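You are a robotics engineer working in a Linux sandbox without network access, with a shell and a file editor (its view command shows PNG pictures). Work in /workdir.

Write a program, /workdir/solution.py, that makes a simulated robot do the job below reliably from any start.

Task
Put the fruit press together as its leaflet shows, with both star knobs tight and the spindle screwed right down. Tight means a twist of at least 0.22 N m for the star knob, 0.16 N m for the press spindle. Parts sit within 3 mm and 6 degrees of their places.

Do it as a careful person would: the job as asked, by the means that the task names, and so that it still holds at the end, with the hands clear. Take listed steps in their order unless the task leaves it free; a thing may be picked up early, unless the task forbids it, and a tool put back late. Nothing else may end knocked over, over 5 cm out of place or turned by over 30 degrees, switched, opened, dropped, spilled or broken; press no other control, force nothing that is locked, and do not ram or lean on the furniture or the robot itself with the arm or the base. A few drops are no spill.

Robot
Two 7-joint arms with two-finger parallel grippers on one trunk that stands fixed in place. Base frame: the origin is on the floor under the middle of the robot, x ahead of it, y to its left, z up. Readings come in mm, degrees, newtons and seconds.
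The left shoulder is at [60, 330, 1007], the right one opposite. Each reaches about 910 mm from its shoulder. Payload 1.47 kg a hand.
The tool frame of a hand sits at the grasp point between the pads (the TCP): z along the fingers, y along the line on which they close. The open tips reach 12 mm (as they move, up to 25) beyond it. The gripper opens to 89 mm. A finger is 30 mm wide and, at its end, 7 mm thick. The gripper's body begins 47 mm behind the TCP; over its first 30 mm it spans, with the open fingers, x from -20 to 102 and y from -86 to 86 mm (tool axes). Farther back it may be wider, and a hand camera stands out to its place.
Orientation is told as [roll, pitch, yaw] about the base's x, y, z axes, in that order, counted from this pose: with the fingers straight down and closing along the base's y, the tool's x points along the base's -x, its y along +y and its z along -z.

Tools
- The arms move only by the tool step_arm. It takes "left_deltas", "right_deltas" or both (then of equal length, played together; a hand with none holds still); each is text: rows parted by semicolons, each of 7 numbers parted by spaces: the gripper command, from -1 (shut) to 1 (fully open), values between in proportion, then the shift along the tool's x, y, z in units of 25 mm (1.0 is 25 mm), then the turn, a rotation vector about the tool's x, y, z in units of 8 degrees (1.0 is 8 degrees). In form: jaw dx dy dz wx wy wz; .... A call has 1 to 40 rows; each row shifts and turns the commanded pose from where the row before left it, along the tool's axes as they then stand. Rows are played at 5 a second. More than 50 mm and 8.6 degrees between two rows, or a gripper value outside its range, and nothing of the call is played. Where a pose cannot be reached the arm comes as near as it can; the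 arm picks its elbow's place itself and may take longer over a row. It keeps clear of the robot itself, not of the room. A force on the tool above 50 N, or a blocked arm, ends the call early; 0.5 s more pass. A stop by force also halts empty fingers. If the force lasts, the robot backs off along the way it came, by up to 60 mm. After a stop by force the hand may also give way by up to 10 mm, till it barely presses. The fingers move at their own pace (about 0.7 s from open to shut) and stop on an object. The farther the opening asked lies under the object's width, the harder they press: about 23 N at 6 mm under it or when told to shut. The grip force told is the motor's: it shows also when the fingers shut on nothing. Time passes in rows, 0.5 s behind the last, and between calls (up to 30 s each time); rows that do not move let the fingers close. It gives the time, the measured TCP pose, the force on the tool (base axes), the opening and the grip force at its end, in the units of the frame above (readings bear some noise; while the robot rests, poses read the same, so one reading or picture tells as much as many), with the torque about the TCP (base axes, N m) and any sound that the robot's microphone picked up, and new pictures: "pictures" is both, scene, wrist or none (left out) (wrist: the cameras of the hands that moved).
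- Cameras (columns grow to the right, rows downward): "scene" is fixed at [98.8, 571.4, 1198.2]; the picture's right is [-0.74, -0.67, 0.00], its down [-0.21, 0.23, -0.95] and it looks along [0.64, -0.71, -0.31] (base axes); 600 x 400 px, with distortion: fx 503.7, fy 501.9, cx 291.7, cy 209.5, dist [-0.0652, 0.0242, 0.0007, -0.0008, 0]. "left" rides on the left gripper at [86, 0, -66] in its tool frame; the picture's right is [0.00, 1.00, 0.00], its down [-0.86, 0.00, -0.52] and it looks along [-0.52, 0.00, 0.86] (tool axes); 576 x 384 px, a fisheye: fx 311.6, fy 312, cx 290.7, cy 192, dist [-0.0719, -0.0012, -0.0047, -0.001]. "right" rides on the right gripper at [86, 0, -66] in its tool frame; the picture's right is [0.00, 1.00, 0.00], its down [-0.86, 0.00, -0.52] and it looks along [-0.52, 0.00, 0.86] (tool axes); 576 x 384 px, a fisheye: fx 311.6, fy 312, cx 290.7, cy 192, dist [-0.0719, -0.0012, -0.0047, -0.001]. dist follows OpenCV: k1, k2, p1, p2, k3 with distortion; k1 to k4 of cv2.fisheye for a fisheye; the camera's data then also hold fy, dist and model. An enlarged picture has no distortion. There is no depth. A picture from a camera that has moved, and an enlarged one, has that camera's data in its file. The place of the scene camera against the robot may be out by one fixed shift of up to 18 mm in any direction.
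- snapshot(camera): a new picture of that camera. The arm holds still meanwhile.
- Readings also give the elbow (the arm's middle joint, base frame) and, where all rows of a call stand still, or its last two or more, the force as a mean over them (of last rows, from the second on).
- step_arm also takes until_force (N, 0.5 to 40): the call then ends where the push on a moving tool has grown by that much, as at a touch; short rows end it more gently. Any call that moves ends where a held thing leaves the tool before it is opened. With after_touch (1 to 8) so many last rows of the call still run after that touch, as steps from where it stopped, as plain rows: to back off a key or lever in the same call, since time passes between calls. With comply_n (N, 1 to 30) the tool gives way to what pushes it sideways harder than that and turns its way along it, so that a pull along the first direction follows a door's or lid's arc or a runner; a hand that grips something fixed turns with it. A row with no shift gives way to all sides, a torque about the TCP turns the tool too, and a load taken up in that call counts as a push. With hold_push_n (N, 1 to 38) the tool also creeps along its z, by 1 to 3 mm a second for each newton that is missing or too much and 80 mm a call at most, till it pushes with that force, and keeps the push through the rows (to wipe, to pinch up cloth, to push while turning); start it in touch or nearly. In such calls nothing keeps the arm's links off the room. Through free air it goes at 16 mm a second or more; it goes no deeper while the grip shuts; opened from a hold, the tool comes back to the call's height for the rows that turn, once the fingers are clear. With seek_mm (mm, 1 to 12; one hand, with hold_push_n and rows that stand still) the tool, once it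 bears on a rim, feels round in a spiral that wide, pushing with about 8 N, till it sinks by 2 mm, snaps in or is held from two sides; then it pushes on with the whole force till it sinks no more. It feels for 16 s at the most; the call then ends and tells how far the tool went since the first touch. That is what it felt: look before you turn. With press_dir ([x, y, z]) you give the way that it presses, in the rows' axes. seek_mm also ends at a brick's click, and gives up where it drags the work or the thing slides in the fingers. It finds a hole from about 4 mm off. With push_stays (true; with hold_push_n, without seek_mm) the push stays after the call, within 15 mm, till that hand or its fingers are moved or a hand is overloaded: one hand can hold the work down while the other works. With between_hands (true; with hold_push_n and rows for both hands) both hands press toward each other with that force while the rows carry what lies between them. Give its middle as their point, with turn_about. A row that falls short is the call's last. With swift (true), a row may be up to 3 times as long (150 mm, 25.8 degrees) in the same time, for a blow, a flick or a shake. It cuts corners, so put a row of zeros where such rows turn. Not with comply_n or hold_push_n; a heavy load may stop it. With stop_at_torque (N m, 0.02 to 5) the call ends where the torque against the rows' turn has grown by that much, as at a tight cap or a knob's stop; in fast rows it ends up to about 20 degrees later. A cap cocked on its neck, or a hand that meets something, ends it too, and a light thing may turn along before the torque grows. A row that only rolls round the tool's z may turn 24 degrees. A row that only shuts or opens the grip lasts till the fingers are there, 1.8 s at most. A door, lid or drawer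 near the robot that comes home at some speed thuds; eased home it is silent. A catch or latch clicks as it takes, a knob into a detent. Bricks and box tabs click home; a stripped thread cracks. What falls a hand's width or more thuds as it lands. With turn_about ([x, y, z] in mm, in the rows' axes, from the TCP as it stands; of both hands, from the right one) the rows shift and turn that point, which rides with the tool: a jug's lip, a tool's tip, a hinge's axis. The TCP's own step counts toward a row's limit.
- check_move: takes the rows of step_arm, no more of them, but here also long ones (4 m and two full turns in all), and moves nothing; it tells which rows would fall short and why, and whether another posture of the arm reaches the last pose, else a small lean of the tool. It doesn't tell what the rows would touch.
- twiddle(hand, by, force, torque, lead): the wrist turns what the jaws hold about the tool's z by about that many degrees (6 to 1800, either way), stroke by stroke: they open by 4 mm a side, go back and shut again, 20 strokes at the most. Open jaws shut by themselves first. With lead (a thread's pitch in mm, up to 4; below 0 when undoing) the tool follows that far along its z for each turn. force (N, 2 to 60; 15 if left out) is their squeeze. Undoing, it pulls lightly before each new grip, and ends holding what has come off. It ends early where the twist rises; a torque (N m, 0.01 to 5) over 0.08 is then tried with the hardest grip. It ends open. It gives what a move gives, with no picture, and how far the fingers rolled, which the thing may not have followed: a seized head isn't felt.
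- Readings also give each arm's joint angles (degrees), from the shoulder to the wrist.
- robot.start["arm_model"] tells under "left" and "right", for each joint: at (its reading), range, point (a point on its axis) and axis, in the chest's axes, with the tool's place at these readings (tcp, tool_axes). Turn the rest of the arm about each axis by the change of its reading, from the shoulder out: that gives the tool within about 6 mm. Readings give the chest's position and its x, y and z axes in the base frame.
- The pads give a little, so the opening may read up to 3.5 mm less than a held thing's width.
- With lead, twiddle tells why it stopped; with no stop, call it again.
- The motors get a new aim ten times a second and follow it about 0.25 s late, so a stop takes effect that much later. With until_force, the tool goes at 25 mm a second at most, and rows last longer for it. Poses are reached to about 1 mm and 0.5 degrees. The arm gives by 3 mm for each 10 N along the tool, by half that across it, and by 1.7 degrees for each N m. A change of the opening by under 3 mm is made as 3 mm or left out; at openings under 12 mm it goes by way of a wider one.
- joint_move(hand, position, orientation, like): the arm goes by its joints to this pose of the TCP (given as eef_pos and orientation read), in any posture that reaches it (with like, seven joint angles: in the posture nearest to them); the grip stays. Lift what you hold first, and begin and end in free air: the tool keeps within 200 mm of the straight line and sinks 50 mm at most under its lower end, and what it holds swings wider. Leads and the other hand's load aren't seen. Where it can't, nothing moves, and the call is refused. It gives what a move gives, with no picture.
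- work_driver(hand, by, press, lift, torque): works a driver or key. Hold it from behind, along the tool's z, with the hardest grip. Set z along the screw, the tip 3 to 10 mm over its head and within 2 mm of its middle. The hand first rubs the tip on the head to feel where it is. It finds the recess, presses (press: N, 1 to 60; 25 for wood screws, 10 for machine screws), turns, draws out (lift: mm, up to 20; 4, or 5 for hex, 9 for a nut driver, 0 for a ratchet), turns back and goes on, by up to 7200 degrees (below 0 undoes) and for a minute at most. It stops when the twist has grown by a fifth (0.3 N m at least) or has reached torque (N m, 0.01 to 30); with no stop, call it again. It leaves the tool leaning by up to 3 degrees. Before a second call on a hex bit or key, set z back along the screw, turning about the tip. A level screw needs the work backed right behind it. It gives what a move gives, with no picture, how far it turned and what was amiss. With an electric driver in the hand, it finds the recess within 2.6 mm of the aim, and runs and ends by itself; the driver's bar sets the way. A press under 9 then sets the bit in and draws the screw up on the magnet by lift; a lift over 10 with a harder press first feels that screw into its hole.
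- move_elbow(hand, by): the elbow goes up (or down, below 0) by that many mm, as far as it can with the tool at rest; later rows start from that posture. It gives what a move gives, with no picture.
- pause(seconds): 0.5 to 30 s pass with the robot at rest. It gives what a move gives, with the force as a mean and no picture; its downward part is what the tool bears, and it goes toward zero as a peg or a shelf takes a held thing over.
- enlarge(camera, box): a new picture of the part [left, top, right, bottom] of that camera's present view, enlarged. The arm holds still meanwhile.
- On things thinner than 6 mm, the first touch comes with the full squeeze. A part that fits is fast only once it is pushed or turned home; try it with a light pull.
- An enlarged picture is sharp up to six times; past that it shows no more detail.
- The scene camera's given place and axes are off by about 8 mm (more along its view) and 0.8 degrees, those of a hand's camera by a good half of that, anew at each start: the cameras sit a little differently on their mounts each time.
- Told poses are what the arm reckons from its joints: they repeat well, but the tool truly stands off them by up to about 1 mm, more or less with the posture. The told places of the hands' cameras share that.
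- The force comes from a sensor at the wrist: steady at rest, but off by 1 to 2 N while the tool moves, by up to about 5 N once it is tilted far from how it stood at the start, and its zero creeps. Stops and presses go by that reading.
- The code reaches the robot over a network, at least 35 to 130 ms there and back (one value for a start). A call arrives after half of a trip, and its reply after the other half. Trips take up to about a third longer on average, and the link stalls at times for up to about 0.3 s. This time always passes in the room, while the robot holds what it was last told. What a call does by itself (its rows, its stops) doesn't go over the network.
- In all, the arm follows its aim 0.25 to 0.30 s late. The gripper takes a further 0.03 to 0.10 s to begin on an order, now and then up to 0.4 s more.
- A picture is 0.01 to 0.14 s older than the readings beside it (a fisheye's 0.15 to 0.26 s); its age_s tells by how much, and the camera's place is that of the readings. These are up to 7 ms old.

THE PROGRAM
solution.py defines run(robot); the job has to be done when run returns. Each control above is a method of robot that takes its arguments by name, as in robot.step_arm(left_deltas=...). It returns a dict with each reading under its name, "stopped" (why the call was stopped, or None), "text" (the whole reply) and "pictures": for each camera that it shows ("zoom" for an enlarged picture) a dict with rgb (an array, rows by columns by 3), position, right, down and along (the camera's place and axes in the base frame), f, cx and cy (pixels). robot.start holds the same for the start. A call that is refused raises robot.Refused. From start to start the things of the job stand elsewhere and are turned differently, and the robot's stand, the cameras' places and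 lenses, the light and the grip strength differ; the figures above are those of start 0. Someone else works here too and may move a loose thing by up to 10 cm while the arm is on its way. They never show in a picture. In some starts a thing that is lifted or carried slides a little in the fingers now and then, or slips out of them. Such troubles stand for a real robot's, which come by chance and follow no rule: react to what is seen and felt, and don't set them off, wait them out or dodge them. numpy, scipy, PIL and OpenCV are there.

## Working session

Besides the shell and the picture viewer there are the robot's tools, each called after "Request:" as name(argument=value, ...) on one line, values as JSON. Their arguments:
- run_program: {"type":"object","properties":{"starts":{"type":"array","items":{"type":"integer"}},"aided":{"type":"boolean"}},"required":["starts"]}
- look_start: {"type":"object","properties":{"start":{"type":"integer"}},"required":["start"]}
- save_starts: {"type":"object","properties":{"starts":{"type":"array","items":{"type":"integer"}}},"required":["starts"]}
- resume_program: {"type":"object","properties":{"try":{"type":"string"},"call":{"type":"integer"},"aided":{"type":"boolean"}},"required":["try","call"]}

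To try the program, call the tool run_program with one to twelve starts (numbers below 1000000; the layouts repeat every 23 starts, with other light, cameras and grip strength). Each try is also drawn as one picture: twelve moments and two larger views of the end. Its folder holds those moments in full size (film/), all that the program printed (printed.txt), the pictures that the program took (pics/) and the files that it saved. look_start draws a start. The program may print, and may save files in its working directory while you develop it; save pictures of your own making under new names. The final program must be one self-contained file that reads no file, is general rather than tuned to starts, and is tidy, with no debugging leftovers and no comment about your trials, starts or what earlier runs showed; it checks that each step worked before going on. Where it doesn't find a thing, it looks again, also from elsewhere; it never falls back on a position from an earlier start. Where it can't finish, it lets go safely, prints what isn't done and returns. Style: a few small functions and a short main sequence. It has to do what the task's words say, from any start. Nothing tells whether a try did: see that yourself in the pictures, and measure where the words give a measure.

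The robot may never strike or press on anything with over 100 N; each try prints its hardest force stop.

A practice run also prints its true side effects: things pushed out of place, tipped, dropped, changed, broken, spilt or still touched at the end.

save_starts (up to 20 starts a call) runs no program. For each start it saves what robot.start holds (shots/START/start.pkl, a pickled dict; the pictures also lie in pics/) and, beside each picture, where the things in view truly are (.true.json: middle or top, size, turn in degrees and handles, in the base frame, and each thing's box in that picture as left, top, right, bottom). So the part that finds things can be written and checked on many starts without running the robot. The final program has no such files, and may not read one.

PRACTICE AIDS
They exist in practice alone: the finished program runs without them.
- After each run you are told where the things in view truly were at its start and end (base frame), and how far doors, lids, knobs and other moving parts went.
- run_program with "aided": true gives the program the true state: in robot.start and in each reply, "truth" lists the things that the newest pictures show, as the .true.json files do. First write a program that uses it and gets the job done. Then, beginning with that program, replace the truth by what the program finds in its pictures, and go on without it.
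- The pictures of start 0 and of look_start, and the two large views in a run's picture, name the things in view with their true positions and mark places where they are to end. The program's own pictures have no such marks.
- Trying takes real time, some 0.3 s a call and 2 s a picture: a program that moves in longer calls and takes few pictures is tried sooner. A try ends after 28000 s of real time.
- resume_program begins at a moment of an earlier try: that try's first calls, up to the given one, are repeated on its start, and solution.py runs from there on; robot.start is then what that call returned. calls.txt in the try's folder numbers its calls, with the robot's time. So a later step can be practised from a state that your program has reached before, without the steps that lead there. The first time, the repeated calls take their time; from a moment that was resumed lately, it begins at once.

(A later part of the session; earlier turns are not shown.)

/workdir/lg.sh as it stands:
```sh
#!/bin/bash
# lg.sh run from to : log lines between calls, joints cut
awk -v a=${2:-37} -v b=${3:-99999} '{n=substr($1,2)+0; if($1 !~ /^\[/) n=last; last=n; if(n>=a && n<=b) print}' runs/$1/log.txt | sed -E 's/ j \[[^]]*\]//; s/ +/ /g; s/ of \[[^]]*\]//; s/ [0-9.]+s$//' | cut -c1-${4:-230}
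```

```bash
cd /workdir && ./lg.sh 032_start48 224 999 170 | cut -c1-200 | head -170
```

```text
[224] base(725,-100|0) aflet(945,-109|7) rack(671,205|-90) hoop(787,-358|76) plate(885,251|-179) sbeam(546,-55|83) indle(719,-559|166L) stand(653,-370|-90) leeve(523,121|
[224] table 741.2282618730619 ['[-3.91 -2.56 5.85 0.12 -0.17 -0.12]', '[0.68 -1.60 -2.33 0.22 0.22 0.15]']
[225] l t455 18 [619.7 539.9 1081.0] [0.0 25.0 180.0] F [0.5 -0.4 -0.8] T [0.06 0.01 0.03] w 17.2
[226] l t457 1 [624.2 481.5 1080.7] [-0.2 16.3 178.3] F [0.3 -0.3 -0.3] T [0.04 0.01 0.02] w 17.2
[227] l t459 1 [617.4 434.4 1081.6] [-1.6 10.5 177.4] F [0.6 -0.2 -0.5] T [0.05 0.05 0.02] w 17.2
[228] l t460 1 [606.5 397.5 1081.4] [-3.0 8.0 177.7] F [0.8 -0.8 -0.5] T [0.12 0.08 0.03] w 17.2
[229] l t461 1 [593.9 362.5 1080.9] [-3.2 8.4 178.4] F [0.2 -0.2 -0.1] T [0.03 0.02 0.02] w 17.2
[230] l t463 1 [620.2 540.5 1081.3] [0.0 24.9 -179.8] F [0.8 -0.2 -0.7] T [0.02 0.01 0.02] w 17.2
[231] r t466 13 [682.3 -74.1 1019.9] [0.2 35.0 149.3] F [0.3 0.7 0.0] T [-0.08 0.05 -0.07] w 0.0
[233] r t469 8 [734.0 -97.5 1027.8] [-0.1 15.0 -161.1] F [0.3 0.5 -0.1] T [-0.06 0.05 -0.01] w 0.0
[235] r t471 8 [707.9 -147.4 1020.6] [0.2 35.2 -110.8] F [0.7 0.5 -0.5] T [-0.01 0.10 0.04] w 0.0
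[236] fit stave pics 232 3 at [665.3 -100.7 768.5] step [0.2 -0.1 0.2 -0.3 0.0 -0.1] score 0.95 share 0.67
[236] RING [665.5 -100.6] [0.3 -0.2 0.2] 0.95 0.67
[236] fit stave pics 232 3 at [725.4 -40.6 768.6] step [0.2 -0.3 0.4 -0.2 -0.0 0.2] score 0.99 share 0.76
[236] RING [725.2 -40.3] [0.1 -0.0 0.4] 0.99 0.76
[236] fit stave pics 232 3 at [673.9 -130.2 768.7] step [-0.2 0.3 0.5 0.2 0.2 -0.3] score 0.98 share 0.76
[236] RING [673.7 -130.5] [0.0 -0.2 0.5] 0.98 0.76
[236] fit stave pics 232 3 at [695.1 -48.8 768.6] step [-0.3 -0.2 0.4 -0.2 -0.1 0.3] score 0.99 share 0.74
[236] RING [695.2 -48.4] [-0.5 -0.2 0.4] 0.99 0.74
[236] fit stave pics 232 3 at [695.7 -152.4 768.4] step [0.0 -0.0 0.2 0.1 0.0 -0.1] score 0.96 share 0.71
[236] RING [695.7 -152.4] [-0.0 -0.1 0.2] 0.96 0.71
[236] fit stave pics 232 3 at [673.4 -70.5 768.4] step [-0.1 0.0 0.1 0.2 -0.3 0.7] score 0.97 share 0.72
[236] RING [673.4 -70.5] [0.1 0.6 0.1] 0.97 0.72
[236] fit stave pics 232 3 at [725.9 -160.5 768.5] step [0.0 -0.2 0.3 0.0 -0.2 0.2] score 0.97 share 0.76
[236] RING [725.8 -160.3] [-0.2 -0.2 0.3] 0.97 0.76
[236] fit stave pics 232 3 at [776.2 -70.5 768.7] step [-0.1 -0.3 0.5 -5.3 -0.0 0.3] score 1.00 share 0.78
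[236] RING [777.3 -70.0] [6.9 4.2 0.1] 1.00 0.78
[236] SAY Trying again, as a stave leans in its socket
[237] r t474 8 [789.0 -63.7 949.9] [-0.1 20.0 -159.9] F [0.4 0.3 -0.2] T [-0.02 0.08 0.00] w 0.0
[238] r t478 8 {'until_force': 3} [790.1 -63.7 894.7] [-0.1 20.1 -159.9] F [0.5 0.6 0.9] T [-0.08 0.10 -0.01] w 0.0 stopped in row 8 (right hand): the force on the tool c
[239] r t479 2 {'hold_push_n': 4} [783.5 -68.3 895.1] [0.1 19.9 -159.9] F [0.7 1.0 2.6] T [-0.05 0.12 -0.02] w 0.0
[240] r t480 5 [783.5 -67.6 947.3] [0.1 19.7 -159.9] F [0.2 0.4 0.1] T [-0.05 0.04 -0.01] w 0.0
[241] r t483 8 [682.3 -75.2 1020.4] [-0.3 35.2 148.7] F [0.3 0.4 0.0] T [-0.06 0.06 -0.04] w 0.0
[243] r t485 8 [734.1 -97.0 1027.6] [0.0 14.8 -160.9] F [0.6 0.3 0.0] T [-0.03 0.10 0.00] w 0.0
[245] r t487 8 [707.4 -147.0 1020.3] [0.3 34.9 -110.9] F [0.8 0.4 -0.4] T [-0.01 0.10 0.05] w 0.0
[246] fit stave pics 242 3 at [665.6 -100.6 768.2] step [0.1 0.0 0.0 0.5 0.2 -0.3] score 0.98 share 0.75
[246] RING [665.5 -100.6] [-0.8 -0.4 -0.0] 0.98 0.75
[246] fit stave pics 242 3 at [725.4 -40.7 768.6] step [0.2 -0.4 0.4 -0.2 -0.0 0.2] score 0.99 share 0.76
[246] RING [725.2 -40.3] [0.1 -0.0 0.4] 0.99 0.76
[246] fit stave pics 242 3 at [673.9 -130.2 768.7] step [-0.1 0.3 0.5 0.3 0.2 -0.3] score 0.98 share 0.76
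[246] RING [673.7 -130.5] [0.0 -0.2 0.5] 0.98 0.76
[246] fit stave pics 242 3 at [695.1 -48.9 768.7] step [-0.3 -0.3 0.4 -0.2 -0.1 0.3] score 0.98 share 0.76
[246] RING [695.2 -48.4] [-0.4 -0.2 0.4] 0.98 0.76
[246] fit stave pics 242 3 at [695.7 -152.6 768.5] step [0.1 -0.2 0.2 -0.1 -0.0 -0.2] score 0.96 share 0.71
[246] RING [695.7 -152.4] [-0.0 -0.1 0.2] 0.96 0.71
[246] fit stave pics 242 3 at [673.4 -70.5 768.3] step [-0.1 -0.0 0.1 0.2 -0.4 0.9] score 0.96 share 0.71
[246] RING [673.4 -70.5] [0.1 0.7 0.1] 0.96 0.71
[246] fit stave pics 242 3 at [725.8 -160.4 768.5] step [0.0 -0.2 0.3 0.0 -0.1 0.3] score 0.98 share 0.76
[246] RING [725.8 -160.3] [-0.2 -0.3 0.3] 0.98 0.76
[246] fit stave pics 242 3 at [777.0 -70.1 768.8] step [-0.1 -0.3 0.6 0.1 0.0 -0.1] score 0.99 share 0.76
[246] RING [777.3 -70.0] [-0.4 -0.2 0.6] 0.99 0.76
[246] fit stave pics 242 3 at [777.3 -130.1 768.7] step [-0.2 0.1 0.5 0.2 -0.0 1.2] score 0.99 share 0.77
[246] RING [777.6 -130.0] [0.0 -0.3 0.5] 0.99 0.77
[246] fit stave pics 242 3 at [755.0 -48.1 768.6] step [-0.2 -0.1 0.4 0.1 -0.1 -0.2] score 0.99 share 0.84
[246] RING [755.2 -48.2] [-0.4 0.0 0.4] 0.99 0.84
[246] fit stave pics 242 3 at [755.5 -152.0 768.6] step [-0.2 0.2 0.4 0.0 0.1 0.3] score 0.97 share 0.75
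[246] RING [755.7 -152.1] [-0.1 0.1 0.4] 0.97 0.75
[246] fit stave pics 242 3 at [785.5 -100.1 768.9] step [0.1 0.0 0.6 -0.0 0.0 0.1] score 0.99 share 0.76
[246] RING [785.5 -100.0] [0.1 -0.1 0.6] 0.99 0.76
[246] PUT_IN hoop [725.5 -100.3 854.2] real 54
[246] planned in
[246] TAKE hoop r g1 w16 take (814 -415 775) lean35 h31 c6.9 | put (766 -149 897) lean35 h45 c4.6 gap9 
[247] r t494 12 [814.3 -414.4 828.6] [-0.1 35.1 -149.2] F [0.6 0.3 -0.2] T [-0.03 0.08 0.00] w 32.0
[248] fit hoop pics 248 1 at [786.5 -357.9 741.2] step [-0.4 -0.2 0.0 0.0 0.0 -0.0] score 0.63 share 0.85
[248] truth-fit [-0.5 -0.1 -0.5] tilt 0 vs 0.0 yaw -50.5
[249] r t496 4 [812.9 -415.0 815.2] [-0.1 35.0 -149.7] F [0.4 0.1 -0.2] T [0.00 0.06 0.02] w 32.0
[250] r t498 6 {'until_force': 6} [812.9 -414.3 775.3] [-0.1 35.0 -149.7] F [0.5 0.6 0.1] T [-0.06 0.09 0.00] w 32.0
[251] r t499 1 [813.0 -414.4 775.4] [0.0 35.1 -149.6] F [0.5 0.2 0.0] T [-0.07 -0.01 -0.04] w 15.2
[252] r t501 5 [813.1 -414.2 800.2] [0.1 35.0 -149.6] F [0.6 0.1 -1.6] T [-0.08 0.05 0.02] w 14.9
[253] r t508 22 [765.3 -149.4 937.3] [0.0 34.7 -134.3] F [0.2 0.3 -1.3] T [-0.09 0.01 -0.01] w 14.9
[254] fit hoop pics 254 1 at [723.9 -101.5 903.9] step [0.1 -0.3 -0.3 0.3 -0.3 0.0] score 0.94 share 0.74
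[254] truth-fit [-0.0 -0.5 -1.1] tilt 0 vs 0.7 yaw -50.9
[255] fit base pics 255 1 at [725.1 -100.0 741.2] step [-0.4 0.3 0.0 0.0 0.0 0.0] score 0.85 share 0.43
[256] r t509 2 [766.1 -147.6 938.1] [0.4 35.5 -134.9] F [0.6 0.2 -1.9] T [-0.05 0.02 0.02] w 14.9
[257] r t511 4 {'until_force': 6} [765.5 -148.3 909.3] [-0.1 35.1 -134.7] F [0.5 0.5 -1.3] T [-0.10 0.02 0.01] w 14.9
[258] r t513 5 {'until_force': 5} [765.4 -148.8 896.6] [0.9 35.5 -134.6] F [0.6 0.5 -1.6] T [-0.10 0.04 0.01] w 14.9
[259] r t514 1 [765.7 -148.6 897.0] [0.9 35.5 -134.6] F [0.4 0.6 -0.2] T [-0.04 0.07 -0.01] w 31.7
[260] r t516 6 [766.5 -149.2 952.1] [0.9 35.5 -134.6] F [0.8 0.4 0.0] T [-0.02 0.13 0.03] w 31.7
[261] fit hoop pics 261 1 at [725.7 -100.5 855.7] step [0.3 -0.2 1.4 -0.1 0.0 0.0] score 0.84 share 0.85
[261] truth-fit [-0.7 -0.5 -1.9] tilt 0 vs 0.1 yaw -51.3
[261] fit hoop pics 261 1 at [725.7 -100.5 855.7] step [0.3 -0.2 1.5 -0.2 0.0 0.0] score 0.84 share 0.85
[261] truth-fit [-0.7 -0.5 -2.0] tilt 0 vs 0.2 yaw -51.3
[261] DONE hoop
[261] planned in
[261] TAKE pressing plate l g4 w32 take (874 251 825) lean30 h1 c9.8 | put (717 -95 871) lean30 h-30 c1.1 gap0 
[262] r t520 12 [620.3 -540.2 1080.7] [0.1 24.8 179.9] F [0.3 0.5 -0.2] T [-0.06 0.04 -0.03] w 31.7
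[263] r t522 1 [619.8 -540.2 1081.4] [0.0 24.8 180.0] F [0.3 0.5 -0.2] T [-0.06 0.04 -0.02] w 31.7
[264] l t525 12 [873.6 250.0 879.5] [0.0 30.1 -178.9] F [1.3 -0.5 -0.8] T [0.08 0.09 0.03] w 47.9
[265] fit pressing plate pics 265 1 at [885.5 251.0 741.2] step [0.9 -0.4 0.0 0.0 0.0 0.0] score 0.81 share 0.91
[265] truth-fit [-1.5 -0.0 -1.2] tilt 0 vs 0.0 yaw 43.8
[266] l t526 4 [875.0 251.2 865.6] [0.0 30.1 -178.9] F [0.8 -0.3 -0.6] T [0.04 0.03 0.02] w 47.9
[267] l t529 7 {'until_force': 6} [874.9 250.9 824.7] [0.0 30.1 -178.9] F [0.7 0.0 -0.9] T [0.01 -0.01 0.02] w 47.9
[268] l t530 1 [875.1 250.6 824.4] [-0.1 30.1 -178.9] F [1.0 -0.1 -0.6] T [0.07 0.05 0.06] w 31.7
[269] l t531 5 [874.8 250.3 848.8] [0.0 30.0 -178.9] F [0.7 -0.2 -2.5] T [0.03 0.02 0.02] w 31.7
[270] l t540 30 [718.4 -95.8 975.9] [0.1 29.7 150.8] F [0.6 -0.1 -2.1] T [0.00 0.02 0.01] w 31.7
[271] fit pressing plate pics 271 1 at [726.6 -100.5 892.6] step [-0.3 0.0 -0.5 0.0 -0.0 0.0] score 0.85 share 0.88
[271] truth-fit [-0.9 0.6 -0.6] tilt 0 vs 0.4 yaw 44.3
[272] fit base pics 272 1 at [725.7 -100.7 741.2] step [0.2 -0.4 0.0 0.0 0.0 -0.1] score 0.85 share 0.58
[273] l t541 2 [717.1 -95.6 962.5] [-0.1 30.2 149.8] F [0.8 -1.2 -2.1] T [0.16 0.04 0.08] w 31.7
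[274] l t543 6 {'until_force': 4} [717.0 -95.0 946.1] [0.0 30.1 150.3] F [0.4 0.0 -2.1] T [0.01 0.02 0.00] w 31.7
[275] l t544 3 {'until_force': 4} [717.0 -95.8 940.1] [0.1 30.1 150.3] F [0.6 -0.4 -2.1] T [0.05 0.03 0.04] w 31.7
[276] l t550 25 {'until_force': 5} [716.0 -95.1 869.5] [0.0 30.2 150.2] F [1.5 -0.9 0.8] T [0.10 0.04 0.01] w 31.7
[277] l t550 1 [716.1 -95.2 869.5] [0.0 30.1 150.2] F [-0.7 1.3 0.8] T [0.06 -0.01 0.01] w 31.7
[278] l t551 1 [716.9 -96.6 870.6] [0.1 30.1 150.2] F [0.5 -0.2 -1.8] T [0.02 0.04 0.00] w 31.7
[279] l t552 1 [717.7 -95.9 872.3] [0.1 30.1 150.3] F [0.9 -0.2 -2.2] T [0.03 0.07 -0.01] w 31.7
[280] l t553 1 [717.0 -95.1 871.4] [0.1 30.1 150.2] F [0.7 -0.3 -2.1] T [0.04 0.04 0.00] w 31.7
[280] LOWER True [0.0 0.5 1.0]
[281] l t554 1 [717.0 -95.2 871.7] [0.1 30.2 150.3] F [0.9 -0.2 -0.8] T [0.01 0.03 0.00] w 47.9
[282] l t556 6 [716.8 -95.4 926.0] [0.1 30.1 150.2] F [0.8 -0.2 -0.7] T [-0.01 0.03 -0.01] w 47.9
[283] fit pressing plate pics 283 1 at [725.5 -100.2 789.1] step [0.1 -0.1 1.9 0.1 0.0 0.0] score 0.78 share 0.90
[283] truth-fit [-0.5 0.3 -3.1] tilt 0 vs 0.1 yaw 44.7
[283] fit pressing plate pics 283 1 at [725.3 -100.2 787.9] step [0.1 0.1 0.7 0.1 0.4 0.0] score 0.75 share 0.90
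[283] truth-fit [-0.6 0.2 -1.9] tilt 0 vs 0.4 yaw 44.7
[283] TRUE [(' hoop', [725.0, -101.0, 862.0], 0), ('plate', [725.0, -100.0, 828.0], 0)]
[283] planned in
[283] TAKE pressing plate l g4 w32 take (718 -93 871) lean30 h-45 c1.5 | put (717 -95 871) lean30 h-30 c1.1 gap0 
[284] l t558 3 [718.0 -92.5 926.8] [-0.2 30.0 135.3] F [0.4 -0.6 -0.6] T [0.06 -0.01 0.01] w 47.9
[285] fit pressing plate pics 285 1 at [724.7 -100.0 787.2] step [-0.8 0.3 -0.0 0.0 0.0 0.0] score 0.71 share 0.91
[285] truth-fit [0.3 -0.0 -1.2] tilt 0 vs 0.0 yaw 59.7
[286] l t560 4 [717.5 -92.8 910.8] [0.1 30.0 135.2] F [0.2 0.0 -0.3] T [0.01 -0.01 0.00] w 47.9
[287] l t562 6 {'until_force': 6} [717.2 -93.2 870.7] [0.1 29.9 135.2] F [0.6 -0.3 -0.4] T [0.01 0.05 0.00] w 47.9
[288] l t563 1 [717.3 -93.1 870.9] [0.1 29.9 135.2] F [1.1 0.3 -0.3] T [-0.08 0.04 0.01] w 31.7
[289] l t565 5 [717.0 -93.3 895.1] [0.1 29.9 135.2] F [0.7 0.0 -2.1] T [-0.01 0.04 -0.02] w 31.7
[290] l t567 8 [717.3 -95.2 977.0] [-0.4 30.0 150.1] F [0.5 -0.4 -2.5] T [0.02 -0.02 0.01] w 31.7
[291] fit pressing plate pics 291 1 at [726.7 -100.0 893.8] step [0.8 -0.1 0.2 -0.1 -0.4 -0.0] score 0.93 share 0.88
[291] truth-fit [-0.8 0.3 -1.8] tilt 0 vs 0.4 yaw 59.7
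[292] fit base pics 292 1 at [725.5 -100.8 741.2] step [0.0 -0.6 0.0 0.0 0.0 -0.1] score 0.83 share 0.58
[293] l t569 2 [715.3 -95.3 962.2] [0.4 30.3 150.5] F [0.7 -0.2 -2.3] T [0.01 0.04 -0.01] w 31.7
[294] l t570 1 [716.7 -95.6 961.2] [-0.2 30.4 150.2] F [0.8 -0.6 -2.2] T [0.08 0.04 0.02] w 31.7
[295] l t570 1 [715.4 -95.8 963.1] [-0.3 30.0 149.6] F [0.7 -0.2 -2.1] T [0.04 0.05 -0.02] w 31.7
[296] l t571 1 [715.8 -95.5 962.8] [-0.1 30.5 150.2] F [0.8 -0.2 -2.2] T [0.01 0.05 0.00] w 31.7
[297] l t573 6 {'until_force': 4} [716.6 -95.3 945.8] [0.4 30.2 150.5] F [0.6 -0.1 -2.1] T [0.00 0.02 -0.01] w 31.7
[298] l t574 3 {'until_force': 4} [715.5 -95.5 938.3] [-0.1 30.3 150.3] F [0.7 -0.4 -2.1] T [0.06 0.04 0.01] w 31.7
[299] l t580 24 {'until_force': 5} [716.5 -95.6 870.6] [-0.1 30.5 149.9] F [1.4 -0.8 2.2] T [-0.13 0.04 0.09] w 31.7
[300] l t581 1 [715.6 -95.3 870.7] [-0.1 30.2 150.3] F [1.7 -0.2 1.2] T [-0.13 -0.01 0.03] w 31.7
[300] LOWER True [-0.4 0.3 0.3]
[301] l t582 1 [715.5 -95.3 869.2] [-0.4 29.7 150.2] F [0.3 -0.7 -0.7] T [0.07 -0.05 0.05] w 48.5
[302] l t584 6 [715.0 -95.4 924.1] [-0.3 29.9 150.2] F [0.5 -0.2 -0.9] T [0.01 -0.02 0.02] w 48.5
[303] fit pressing plate pics 303 1 at [725.2 -100.6 790.7] step [-0.3 -0.6 3.5 0.4 -0.0 -0.0] score 0.74 share 0.90
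[303] truth-fit [-1.2 0.9 -4.7] tilt 0 vs 0.4 yaw 59.7
[303] fit pressing plate pics 303 1 at [725.4 -101.1 791.2] step [-0.2 -0.9 4.0 0.0 -0.1 0.0] score 0.71 share 0.90
[303] truth-fit [-1.3 1.1 -5.2] tilt 0 vs 0.1 yaw 59.7
[303] TRUE [(' hoop', [725.0, -101.0, 862.0], 0), ('plate', [724.0, -100.0, 828.0], 0)]
[303] planned in
[303] TAKE pressing plate l g4 w32 take (718 -93 871) lean30 h-45 c1.5 | put (717 -95 871) lean30 h-30 c1.1 gap0 
[304] l t586 3 [719.0 -92.8 926.1] [-0.3 29.8 135.1] F [0.8 0.0 -0.8] T [-0.02 0.04 -0.04] w 48.5
[305] fit pressing plate pics 305 1 at [725.8 -99.5 787.2] step [0.3 0.7 -0.0 0.0 0.0 0.0] score 0.74 share 0.91
[305] truth-fit [-1.8 -0.5 -1.2] tilt 0 vs 0.0 yaw 74.7
[306] l t588 4 [717.7 -92.2 911.0] [-0.1 30.3 135.2] F [0.4 -0.1 -0.8] T [-0.02 -0.02 0.00] w 48.5
[307] l t590 7 {'until_force': 6} [718.6 -91.9 870.5] [0.4 30.2 135.5] F [0.1 -0.1 -0.5] T [0.00 -0.04 0.01] w 48.5
[308] l t591 1 [718.6 -92.0 871.2] [0.3 29.8 135.4] F [-0.4 0.0 -0.5] T [-0.04 -0.04 0.00] w 32.0
[309] l t593 5 [718.3 -91.8 895.3] [0.4 29.7 135.5] F [0.4 -0.2 -2.4] T [0.02 -0.02 0.00] w 32.0
[310] l t596 8 [716.1 -95.7 976.6] [-0.3 30.7 150.0] F [0.7 -0.3 -2.5] T [0.03 0.02 0.00] w 32.0
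[311] fit pressing plate pics 311 1 at [726.4 -100.9 893.3] step [0.2 -0.1 0.3 0.1 -0.0 0.1] score 0.93 share 0.88
[311] truth-fit [-0.9 1.0 -2.3] tilt 1 vs 0.6 yaw 74.9
[312] fit base pics 312 1 at [725.3 -100.9 741.2] step [-0.2 -0.6 0.0 0.0 0.0 -0.1] score 0.83 share 0.56
[312] INJECT [-3.5, 0]
[313] l t597 2 [713.2 -93.4 961.9] [0.1 30.0 150.2] F [0.9 -0.4 -2.3] T [0.05 0.05 0.00] w 32.0
[314] l t599 6 {'until_force': 4} [712.7 -93.9 946.7] [0.1 30.0 150.2] F [0.8 -0.3 -2.1] T [0.01 -0.01 0.01] w 32.0
[315] l t600 3 {'until_force': 4} [712.8 -93.9 939.5] [0.3 30.5 150.3] F [0.7 -0.3 -2.6] T [0.00 0.01 -0.01] w 32.0
[316] l t606 24 {'until_force': 5} [713.6 -94.7 871.0] [0.3 30.7 150.3] F [1.2 -0.5 0.0] T [0.04 0.03 0.00] w 32.0 stopped in row 24 (left hand): the force on the tool ch
[317] l t607 1 [712.1 -93.6 872.9] [0.3 29.9 150.3] F [2.0 -0.8 -1.9] T [0.00 -0.13 0.00] w 32.0
[318] l t608 1 [713.9 -93.8 873.4] [0.4 29.7 150.4] F [0.3 -0.5 -2.2] T [0.04 -0.03 0.02] w 32.0
[318] LOWER True [0.2 0.1 2.7]
[319] l t609 1 [714.0 -93.7 873.4] [0.4 29.7 150.4] F [0.6 -0.4 -0.8] T [0.03 0.00 0.02] w 48.5
[320] l t611 6 [712.7 -94.3 928.6] [0.4 29.7 150.3] F [0.9 -0.3 -1.0] T [0.03 0.03 0.00] w 48.5
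[321] fit pressing plate pics 321 1 at [723.5 -99.9 787.7] step [-2.1 0.2 0.5 0.2 -0.1 0.0] score 0.78 share 0.92
[321] truth-fit [-0.4 1.1 -1.7] tilt 0 vs 0.2 yaw 74.7
[321] fit pressing plate pics 321 1 at [723.7 -98.3 786.8] step [-1.7 1.2 -0.5 1.1 0.2 0.0] score 0.71 share 0.92
[321] truth-fit [-0.8 0.1 -0.8] tilt 0 vs 1.2 yaw 74.7
```

View /workdir/runs/032_start48/film.png

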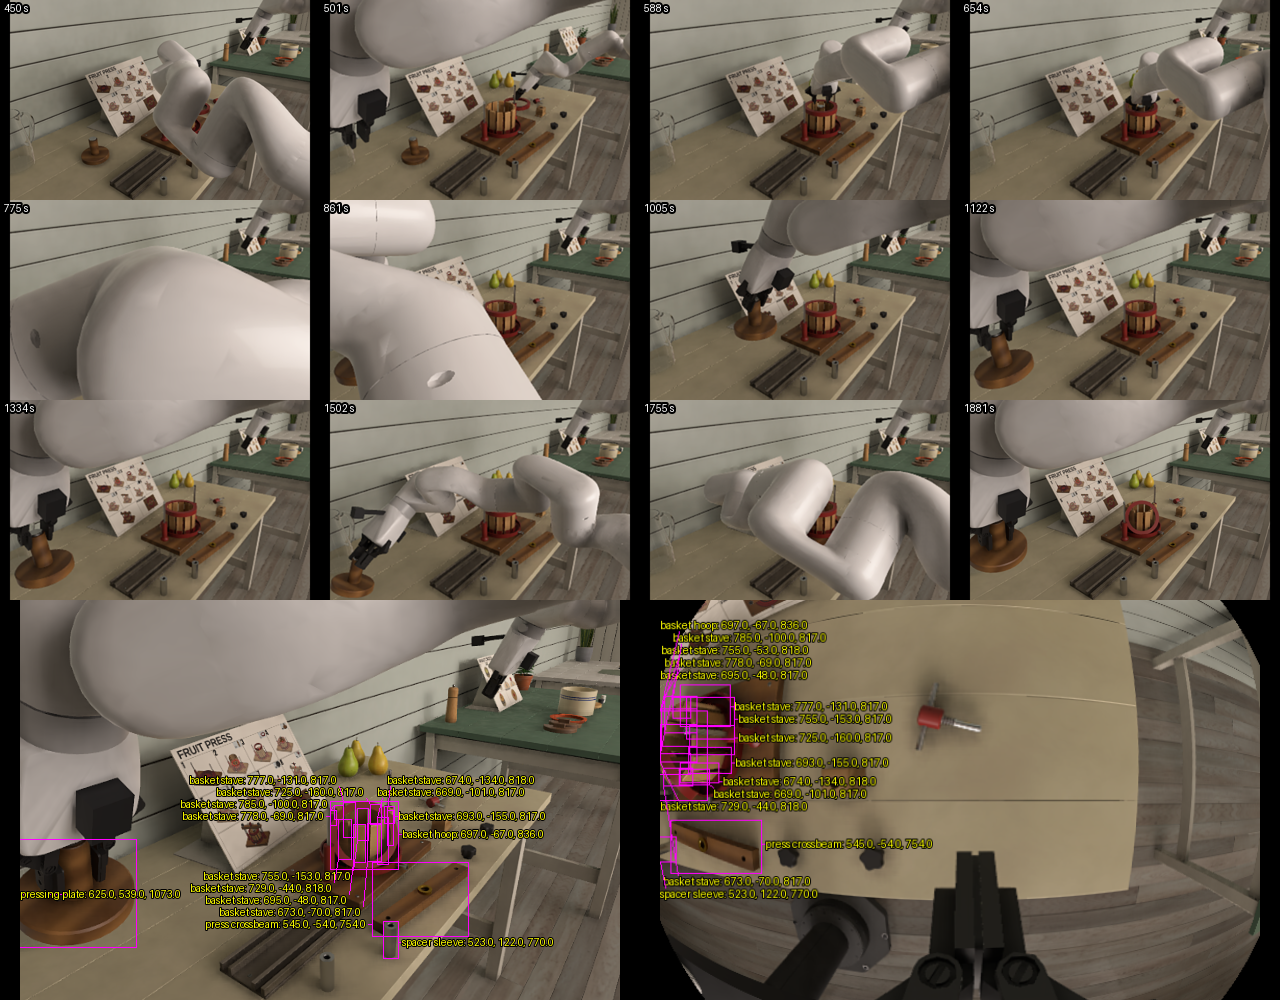

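```bash
cd /workdir && ./lg.sh 032_start48 321 999 170 | grep -E "INJECT|LOWER|TRUE|SAY|SEARCH_AT|TAKE" | cut -c1-200; cat src/6_handle.py
```

```text
[321] TRUE [(' hoop', [725.0, -100.0, 862.0], 0), ('plate', [723.0, -99.0, 828.0], 0)]
[321] TAKE pressing plate l g4 w32 take (718 -93 871) lean30 h-45 c1.5 | put (717 -95 871) lean30 h-30 c1.1 gap0 
[330] INJECT [-5, 0]
[335] LOWER False [-0.1 0.6 77.7]
[346] LOWER True [-0.0 -0.3 1.9]
[349] TRUE [(' hoop', [723.0, -101.0, 862.0], 0), ('plate', [724.0, -101.0, 828.0], 0)]
[349] TAKE pressing plate l g4 w32 take (718 -93 871) lean30 h-45 c1.5 | put (717 -95 871) lean30 h-30 c1.1 gap0 
[358] INJECT [0, 4.5]
[368] LOWER True [-0.3 -0.4 2.9]
[371] TRUE [(' hoop', [724.0, -93.0, 862.0], 0), ('plate', [726.0, -97.0, 828.0], 0)]
[371] TAKE pressing plate l g4 w32 take (718 -93 871) lean30 h-45 c1.5 | put (717 -95 871) lean30 h-30 c1.1 gap0 
[380] INJECT [4.5, 0]
[382] LOWER False [0.4 -0.9 86.0]
[388] LOWER False [0.1 -1.4 85.7]
[394] LOWER False [0.3 -0.7 86.6]
[395] SAY the pressing plate does not go in
[395] TAKE pressing plate r g2 w32 take (718 -103 975) lean20 h15 c3.2 | put (718 -102 870) lean20 h15 c0.4 gap0 
[400] SAY Trying again, as the pressing plate is not where it was
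[761] SAY Not done: pressing plate; a pressing plate could not be found.


# ---------------------------------------------------------------- taking and fitting a part

def let_go(arm, grip):
    """Opens the fingers and takes the hand clear."""
    arm.load = None
    arm.set_opening(grip.opening)
    back, above = way_out(arm.pose, grip)
    arm.travel(line(arm.pose, back, 10) + [back] * (grip.lead // 20) + line(back, above, 14))


def seen_at(bench, arm, thing, *ranges):
    """How the thing matches a close picture, within each of the ranges of spans."""
    views = [arm.picture(thing.middle, thing.shape.radius + 12)]
    matches = [fit(views, thing, spans, bench.things) for spans in ranges]
    if matches[0].score < 0.4 and matches[-1].score < 0.62:
        thing.in_doubt = True
        raise Trouble(f"the {thing.shape.name} is not where it was")
    return matches


def take(bench, leg):
    """Takes hold of the leg's thing, where a last picture shows it, and lifts it."""
    arm, grip, thing = leg.arm, leg.grip, leg.take.thing
    thing.pose = leg.take.pose
    bench.move(arm, way_out(thing.pose @ grip.pose, grip)[-1], grip.opening)
    with suppress(*[Trouble] * thing.astray):
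        thing.pose = seen_at(bench, arm, thing, (4, 4, 0, 0, 0, yaw_span(thing, 5)))[0].pose
    tool = thing.pose @ grip.pose
    if bench.clearance(arm, tool, grip.opening, thing) < 0.3:
        raise Trouble(f"no room for the fingers at the {thing.shape.name}")
    back, above = way_out(tool, grip)
    thing.in_doubt = True
    arm.travel(line(arm.pose, above) + line(above, raised(back, 40), 10))
    if arm.feel([back, tool], 6):
        arm.travel([raised(arm.pose, 1.5)])
    offset = step_between(tool, arm.pose) * (1, 0, 1, 0, 1, 0)
    if norm(offset[:3]) < 5:
        arm.set_opening(0)
    if abs(arm.width + 1 - grip.width) > 4 or norm(offset[:3]) >= 5:
        let_go(arm, grip)
        raise Trouble(f"the {thing.shape.name} was missed")
    arm.load, arm.grip, thing.in_doubt, thing.fitted = thing, grip.pose @ nudge(offset), False, False
    arm.travel(line(arm.pose, raised(arm.pose, 25), 8))


def gauge_load(bench, arm, spans):
    """Measures how the load sits in the fingers."""
    view = arm.picture(arm.load.middle, arm.load.shape.radius + 15)
    match = fit([view], arm.load, spans, bench.things, arm.pose @ shift(z=18))
    if match.score > 0.45:
        arm.load.pose, arm.grip = match.pose, inv(match.pose) @ arm.pose


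def sighted(bench, arm, goal):
    """The correction that a picture from here makes to the goal's place."""
    if not goal.host:
        return np.eye(4)
    match = fit([arm.picture(goal.pose[:3, 3], 150)], goal.host, (2.5, 2.5, 0, 0, 0, 0.6), bench.things)
    return match.pose @ inv(goal.host.pose) if match.score > 0.6 else np.eye(4)


def lower_in(arm, goal, seat, gap, seek):
    """Lowers the load to gap above the pose seat, feeling for the opening if it lands beside it; true if it went in."""
    def height():
        return arm.load.pose[2, 3] - seat[2, 3]

    tool = seat @ arm.grip
    arm.travel(line(arm.pose, raised(tool, height())))
    touched = (arm.feel([raised(tool, goal.entry + 7)], 6)
               or arm.feel([raised(tool, goal.entry + 4), raised(tool, gap or -3)], 5, stride=3))
    landed = arm.pose
    if touched and goal.entry and height() > gap + 3:
        arm.play([landed], hold_push_n=6, seek_mm=seek, press_dir=(-landed[2, :3]).tolist())
    upper_end = (arm.load.points - moved(seat, arm.load.shape.points))[:, 2].max()
    if touched and upper_end > max(gap + 3, 10, goal.entry - 11):
        arm.play(line(arm.pose, raised(landed, 2), 8))
        return False
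    return True


def lower_into_basket(arm, goal, seat):
    """Lowers the plate to the very middle of the pose seat; true if it went in.

    It is not pushed on once its rim has caught the top of a stave, as it would tip and wedge.
    """
    def centre(height):
        for _ in range(6):
            arm.play(line(arm.pose, raised(tool, height), 8))
            if norm((arm.load.pose - seat)[:2, 3]) < 0.6:
                break

    tool = seat @ arm.grip
    centre(goal.entry + 7)
    hanging = arm.force[2]
    for depth in (9, 16):
        if arm.feel([raised(tool, goal.entry - depth)], 4, stride=3) or arm.force[2] - hanging > 1.3:
            return False
    arm.feel([raised(tool, -3)], 5, stride=3)
    left = arm.load.pose[2, 3] - seat[2, 3]
    if left < 10:
        centre(left + 2)
    return left < 10


def thread_takes(arm, goal, hanging):
    """Turns the load clockwise; true if a light pull then shows that its thread holds."""
    axis = arm.load.pose[:3, 3]
    arm.play(arc(raised(arm.pose, -0.5), axis, 0, -goal.swing, 6), stop_at_torque=0.25)
    level = arm.pose[2, 3]
    for _ in range(12):
        arm.play([raised(arm.pose, 2)])
        if hanging - arm.force[2] > 3 or arm.pose[2, 3] > level + 5:
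            break
    return hanging - arm.force[2] > 3 or arm.pose[2, 3] < level + 2


def goes_in(arm, goal, seat, gap, seek):
    """Tries once to fit the load at the pose seat."""
    if goal.host and arm.load.shape is PLATE:
        return lower_into_basket(arm, goal, seat)
    hanging = arm.force[2]
    return lower_in(arm, goal, seat, gap, seek) and (not goal.swing or thread_takes(arm, goal, hanging))


def check_seat(bench, arm, thing):
    """Looks that a thing stays as it was let go. Only the spindle may lean, in its nut."""
    yaw = yaw_span(thing, 4)
    square, askew = seen_at(bench, arm, thing, (3, 3, 6, 1.5, 1.5, yaw), (*ASKEW, yaw))
    rise = (moved(askew.pose, thing.shape.points) - thing.points)[:, 2].max()
    if square.score < 0.4 or askew.score > square.score + 0.12 and rise > 6 and thing.shape is not SPINDLE:
        thing.pose = askew.pose
        raise Trouble(f"the {thing.shape.name} hangs askew")


def set_down(bench, leg):
    """Carries the load to the leg's goal, lets go of it there and looks that it stays."""
    arm, thing, goal = leg.arm, leg.arm.load, leg.goal
    seat = raised(leg.put.pose, -leg.put.gap)
    first = (4, 0.8, 4, 3, 6, 2) if thing.astray else (1.5, 0.8, 1, 1, 1.5, 1)
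    for spans, seek in ((first, 4), ((8, 0.8, 16, 1, 16, 1), 6), ((3, 0.8, 3, 1, 3, 1), 9)):
        bench.move(arm, raised(leg.put.pose, goal.hover) @ arm.grip)
        gauge_load(bench, arm, spans)
        if goes_in(arm, goal, sighted(bench, arm, goal) @ seat, leg.put.gap, seek):
            break
        if arm.feel([raised(arm.pose, leg.put.pose[2, 3] + goal.hover - thing.pose[2, 3])], 15):
            thing.in_doubt = True
            let_go(arm, leg.grip)
            raise Trouble(f"the {thing.shape.name} is stuck")
    else:
        bench.bad_spots += [] if goal.host else [seat[:3, 3]]
        raise Trouble(f"the {thing.shape.name} does not go in")
    thing.pose = seat @ turn("z", bearing((inv(seat) @ thing.pose)[:, 0]) if goal.swing else 0)
    thing.astray = True
    let_go(arm, leg.grip)
    check_seat(bench, arm, thing)


def is_at(thing, goal):
    """Whether a thing sits at the goal, however it is turned about its own axis."""
    return (norm(thing.middle - moved(goal.pose, thing.shape.middle)) < 4
            and abs(thing.pose[:3, 2] @ goal.pose[:3, 2]) > cos(5))


def recover(bench, leg):
    """Puts down what is left in the hand after a mishap, and looks for all things whose place is in doubt."""
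    if leg and leg.arm.load:
        set_down(bench, bench.stowing(leg))
    for thing in [thing for thing in bench.things if thing.in_doubt]:
        bench.things.remove(thing)
        if arm := bench.active:
            way = line(arm.pose, raised(arm.pose, np.clip(bench.table + 270 - arm.pose[2, 3], 0, 140)), 20)
            arm.play([pose for pose in way if np.isfinite(arm.strain(pose))])
        search(bench, thing.shape, thing.middle)


def make_shove(bench, shove):
    """Pushes a thing along with the shut fingertips, or draws it along under them."""
    arm = shove.arm
    bench.move(arm, raised(shove.tool, HOVER), 0)
    touched = arm.feel([raised(shove.tool, 8), raised(shove.tool, -5 * shove.presses)], 3)
    if shove.presses and touched:
        arm.play(line(arm.pose, shift(*shove.stroke) @ arm.pose, 6), hold_push_n=4, press_dir=(-arm.pose[2, :3]).tolist())
    else:
        arm.feel([shift(*shove.stroke + UP) @ arm.pose], 10)
    arm.travel(line(arm.pose, raised(arm.pose, HOVER), 14))


def shove_free(bench, thing, shove):
    """Shoves a thing that cannot be gripped where it lies."""
    thing.in_doubt = True
    make_shove(bench, shove)
    raise Trouble(f"the {thing.shape.name} had to be shoved into the open")


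def next_leg(bench, shape, goal, failures):
    """The next leg for a part of this shape, or for what hems it in, or None.

    Strays come first; one that cannot be gripped waits for the others, unless it lies on the base.
    """
    def first(legs):
        return next(filter(None, legs), None)

    def freeing(thing):
        return bench.clearing(thing, failures) or (shove := bench.shoving(thing)) and shove_free(bench, thing, shove)

    strays, others = ([thing for thing in bench.all(shape) if thing.astray == astray] for astray in (True, False))
    urgent = [thing for thing in strays if norm((thing.middle - bench.all(BASE)[0].middle)[:2]) < 100]
    return (first(bench.plan([thing], goal, failures) or freeing(thing) for thing in urgent)
            or first(bench.plan(things, goal, failures) for things in [[thing] for thing in strays] + [others] if things)
            or first(map(freeing, strays + others)))


def put_in(bench, shape, goal):
    """Gets a part of this shape into the goal, whatever befalls it on the way, and returns it."""
    leg, failures = None, []
    for _ in range(24):
        try:
            recover(bench, leg)
            if not (bench.all(shape) or search(bench, shape, goal.pose[:3, 3]) or search_at(bench, shape, goal.pose)):
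                break
            for thing in bench.all(shape):
                if is_at(thing, goal):
                    thing.fitted = True
                    return thing
            leg = next_leg(bench, shape, goal, failures)
            if not leg:
                break
            take(bench, leg)
            set_down(bench, leg)
        except Trouble as trouble:
            print("Trying again, as", trouble)
            failures += [leg] if leg else []
    raise Trouble(f"a {shape.name} could not be {'brought to its place' if bench.all(shape) else 'found'}")


# ---------------------------------------------------------------- tightening

KNOB_PITCH, KNOB_TWIST, SLOW_SWEEP = 1.5, 0.26, 36
SPINDLE_PITCH, SPINDLE_TWIST, CRANK_RADIUS = 4, 0.24, 39
# The shut fingers beside the spindle's hub, with their tips below its bar.
CRANKS = [grip_at((0, 0, BAR_HEIGHT), 0, lean, 15 * cos(lean) + 13.5 * np.tan(np.radians(lean)), 17, 0, 0)
          for lean in (15, 20, 25, 30, 35)]


def widest_stroke(bench, knob):
    """The arm, grip and tool pose for the widest stroke that can be made on a knob, and that stroke."""
    stances, grips = [Stance(0, knob.pose @ spin, knob) for spin in KNOB.spins], GRIPS[KNOB][:20:2]
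    for sweep in (144, 108, 72, 36):
        efforts = bench.efforts(grips, stances, Goal(None, knob.pose, swing=sweep))
        choices = [(stance.cost + grip.cost, arm, grip, stance.pose @ grip.pose)
                   for (arm, grip), effort in zip(itertools.product(bench.arms, grips), efforts)
                   for stance in [bench.best_clear(arm, grip, stances, effort, sweep)] if stance.cost < 8]
        if choices:
            return (*min(choices, key=lambda choice: choice[0])[1:], sweep)
    raise Trouble("a star knob is out of reach")


def slow_stroke(arm, start, axis):
    """Turns a knob slowly by one step of its lobes, with the fingers slipping if it is tight; gives the mean twist.

    Single readings scatter, and the sensor's zero shifts as the hand turns; open fingers at both ends tell that zero.
    """
    opening, zero, twists = arm.opening, arm.twist(axis), []
    arm.set_opening(0)
    for angle in range(0, SLOW_SWEEP, 9):
        arm.play(arc(start, axis, -angle, -angle - 9, 2.5), strained=True)
        twists.append(arm.twist(axis))
    arm.set_opening(opening)
    return np.mean(twists) - (zero + arm.twist(axis)) / 2


def tighten_knob(bench, knob):
    """Screws a knob down stroke by stroke; after a stiff one, a slow one tells whether it takes the twist."""
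    arm, grip, tool, sweep = widest_stroke(bench, knob)
    axis, seat = knob.pose[:3, 3], bench.table + BEAM_TOP
    full, stiff = 360 * (axis[2] - seat) / KNOB_PITCH, False
    bench.move(arm, raised(tool, HOVER), grip.opening)
    arm.feel([tool], 6)
    for turned in range(0, int(full) + 1800, sweep):
        start = raised(tool, -KNOB_PITCH * min(turned + sweep / 2, full) / 360)
        back = wrapped(heading_of(start) - heading_of(arm.aim) - sweep / 2) + sweep / 2
        arm.travel(arc(start, axis, -back, 0, 22), strained=True, swift=True)
        if stiff and slow_stroke(arm, start, axis) > KNOB_TWIST:
            knob.pose = raised(knob.pose, seat - axis[2])
            let_go(arm, grip)
            if turned < full - 600:
                raise Trouble("a star knob jams above the crossbeam")
            return
        arm.set_opening(0)
        stiff = bool(arm.play(arc(start, axis, -SLOW_SWEEP * stiff, -sweep, 8), strained=True, stop_at_torque=0.2))
        arm.set_opening(grip.opening)
    let_go(arm, grip)
    raise Trouble("a star knob does not come tight")


def crank_stance(bench, spindle):
    """The arm, and its tool pose on the spindle's axis, that best go round the spindle."""
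    drop, choices = bench.table + NUT_TOP - HUB_FOOT - spindle.pose[2, 3], []
    for arm, grip, heading in itertools.product(bench.arms, CRANKS, range(-90, 91, 15)):
        tool = shift(*spindle.pose[:3, 3]) @ turn("z", heading) @ grip.pose
        tools = np.array([shift(x, y, z) @ tool for x, y, _ in circle(CRANK_RADIUS, 0, 8) for z in (drop, HOVER)])
        choices.append((arm.strain(tools).max() + grip.cost, arm, tool, tools[::2]))
    for cost, arm, tool, tools in sorted(choices, key=lambda choice: choice[0]):
        if np.isfinite(cost) and all(bench.clearance(arm, pose, 0, spindle) > 3 for pose in tools):
            return arm, tool
    raise Trouble("the spindle is out of reach")


def tighten_spindle(bench, spindle):
    """Cranks the spindle down by its bar, slowly toward the end, until it takes the twist."""
    arm, tool = crank_stance(bench, spindle)
    axis, start = spindle.pose[:3, 3], bearing(spindle.pose[:, 0]) + 90
    travel = axis[2] - (bench.table + NUT_TOP - HUB_FOOT)

    def crank(angle):
        drop = min(travel, SPINDLE_PITCH * angle / 360)
        return shift(CRANK_RADIUS * cos(start - angle), CRANK_RADIUS * cos(start - angle - 90), -drop) @ tool

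    def takes_twist(angle):
        arm.travel([crank(angle - 10)] * 3)
        twists = [arm.twist(axis)]
        for step in np.arange(0, 36, 1.5):
            arm.play([crank(angle + step)] * 4, strained=True)
            twists.append(arm.twist(axis))
            if np.mean(twists[-2:]) - twists[0] > SPINDLE_TWIST:
                arm.travel([crank(angle + step - 10), crank(angle + step - 20)], strained=True)
                return True
        return False

    bench.move(arm, raised(crank(0), HOVER), 0)
    arm.feel([crank(0)], 6)
    turned, full, tight = 0, 360 * travel / SPINDLE_PITCH, False
    while turned < full + 900 and not tight:
        stride = 6 if turned < full - 300 else 1.8
        stopped = arm.play([crank(turned + stride * i) for i in range(1, 37)], until_force=4)
        turned += wrapped(start - bearing(arm.aim[:3, 3] - tool[:3, 3]) - turned - 120) + 120
        tight = stopped and takes_twist(turned)
    arm.travel(line(arm.pose, raised(arm.pose, HOVER), 14))
    if not tight or turned < full - 270:
        raise Trouble("the spindle does not come right down and tight")
    spindle.pose = raised(spindle.pose, -travel)
```

```bash
cd /workdir && cat src/7_main.py
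```

```text
# ---------------------------------------------------------------- the job

def staves_stand(bench, base):
    """Looks at the ring of staves; true if all are there and upright. One that leans is drawn back by its top."""
    centre = moved(base.pose, (0, 0, HOOP_FOOT))
    views = look_round(bench, bench.nearest_arm(centre), centre, 110, 270, STEEP_SIDES)
    for stave in bench.all(STAVE, fitted=True):
        foot = shift(*stave.middle - 40 * UP) @ turn("z", bearing(stave.pose[:, 0]))
        match, top = fit(views, stave, (1, 1, 1, 7, 3, 3), bench.things, foot), stave.middle + 50 * UP
        aside = (moved(match.pose @ inv(stave.pose), top) - top) * (1, 1, 0)
        if match.score < 0.55 and match.share > 0.4:
            stave.fitted, stave.in_doubt = False, True
            return False
        if norm(aside) > 4.5 and (shove := bench.reaching(stave, Shove(None, shift(*top + aside), -aside, True))):
            print("Trying again, as a stave leans in its socket")
            with suppress(Trouble):
                make_shove(bench, shove)
            return False
    return True


def fit_staves(bench, base):
    """The far sockets come first and apart, as they may be reached only with the fingers on a stave's edges."""
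    goals = [Goal(base, base.pose @ turn("z", angle) @ shift(SOCKET_RADIUS, 0, SOCKET_FLOOR) @ turn("z", 90),
                  112, SOCKET_TOP - SOCKET_FLOOR, (0, 5, 9, 14))
             for angle in (0, -60, 60, -30, -90, -120, 30, -150, 90, 120, 150, 180)]
    for _ in range(40):
        empty = [goal for goal in goals if not any(is_at(stave, goal) for stave in bench.all(STAVE, fitted=True))]
        if empty:
            put_in(bench, STAVE, empty[0])
        elif staves_stand(bench, base):
            return
    raise Trouble("the staves do not stay in their sockets")


def fit_hoop(bench, base):
    put_in(bench, HOOP, Goal(base, base.pose @ shift(z=HOOP_FOOT), 40, 14, (0, 5, 9)))


def fit_plate(bench, base):
    put_in(bench, PLATE, Goal(base, base.pose @ shift(z=SOCKET_TOP), 105, 85))


def fit_sleeves(bench, base):
    for y in (-ROD_Y, ROD_Y):
        put_in(bench, SLEEVE, Goal(base, base.pose @ shift(0, y, POST_TOP), 106, ROD_TOP - POST_TOP))


def fit_beam(bench, base):
    put_in(bench, BEAM, Goal(base, base.pose @ shift(z=BEAM_FOOT) @ turn("z", 90), 46, ROD_TOP - BEAM_FOOT))


def fit_knobs(bench, base):
    for y in (ROD_Y, -ROD_Y):
        tighten_knob(bench, put_in(bench, KNOB, Goal(base, base.pose @ shift(0, y, ROD_TOP - 1), 18, swing=60)))


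def fit_spindle(bench, base):
    beam = bench.all(BEAM, fitted=True)[0]
    nut = base.pose @ shift(z=NUT_TOP - PILOT)
    tighten_spindle(bench, put_in(bench, SPINDLE, Goal(beam, nut, PILOT + 16, PILOT)))


STEPS = [("staves", fit_staves), ("hoop", fit_hoop), ("pressing plate", fit_plate), ("sleeves", fit_sleeves),
         ("crossbeam", fit_beam), ("star knobs", fit_knobs), ("spindle", fit_spindle)]


def withdraw(bench):
    """Takes the working hand clear, after lowering whatever it still holds until it rests."""
    arm = bench.active
    if arm and arm.load:
        arm.feel([raised(arm.pose, bench.table - arm.pose[2, 3])], 4)
        arm.load = None
        arm.set_opening(arm.width + 10)
    if arm:
        bench.park(arm)


def run(robot):
    bench, undone = Bench(robot), list(STEPS)
    try:
        get_bearings(bench)
        while undone:
            undone[0][1](bench, bench.all(BASE)[0])
            undone.pop(0)
    except (Trouble, robot.Refused) as trouble:
        print(f"Not done: {', '.join(name for name, _ in undone)}; {trouble}.")
    try:
        withdraw(bench)
    except (Trouble, robot.Refused) as trouble:
        print(f"The hand is not clear: {trouble}.")
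```

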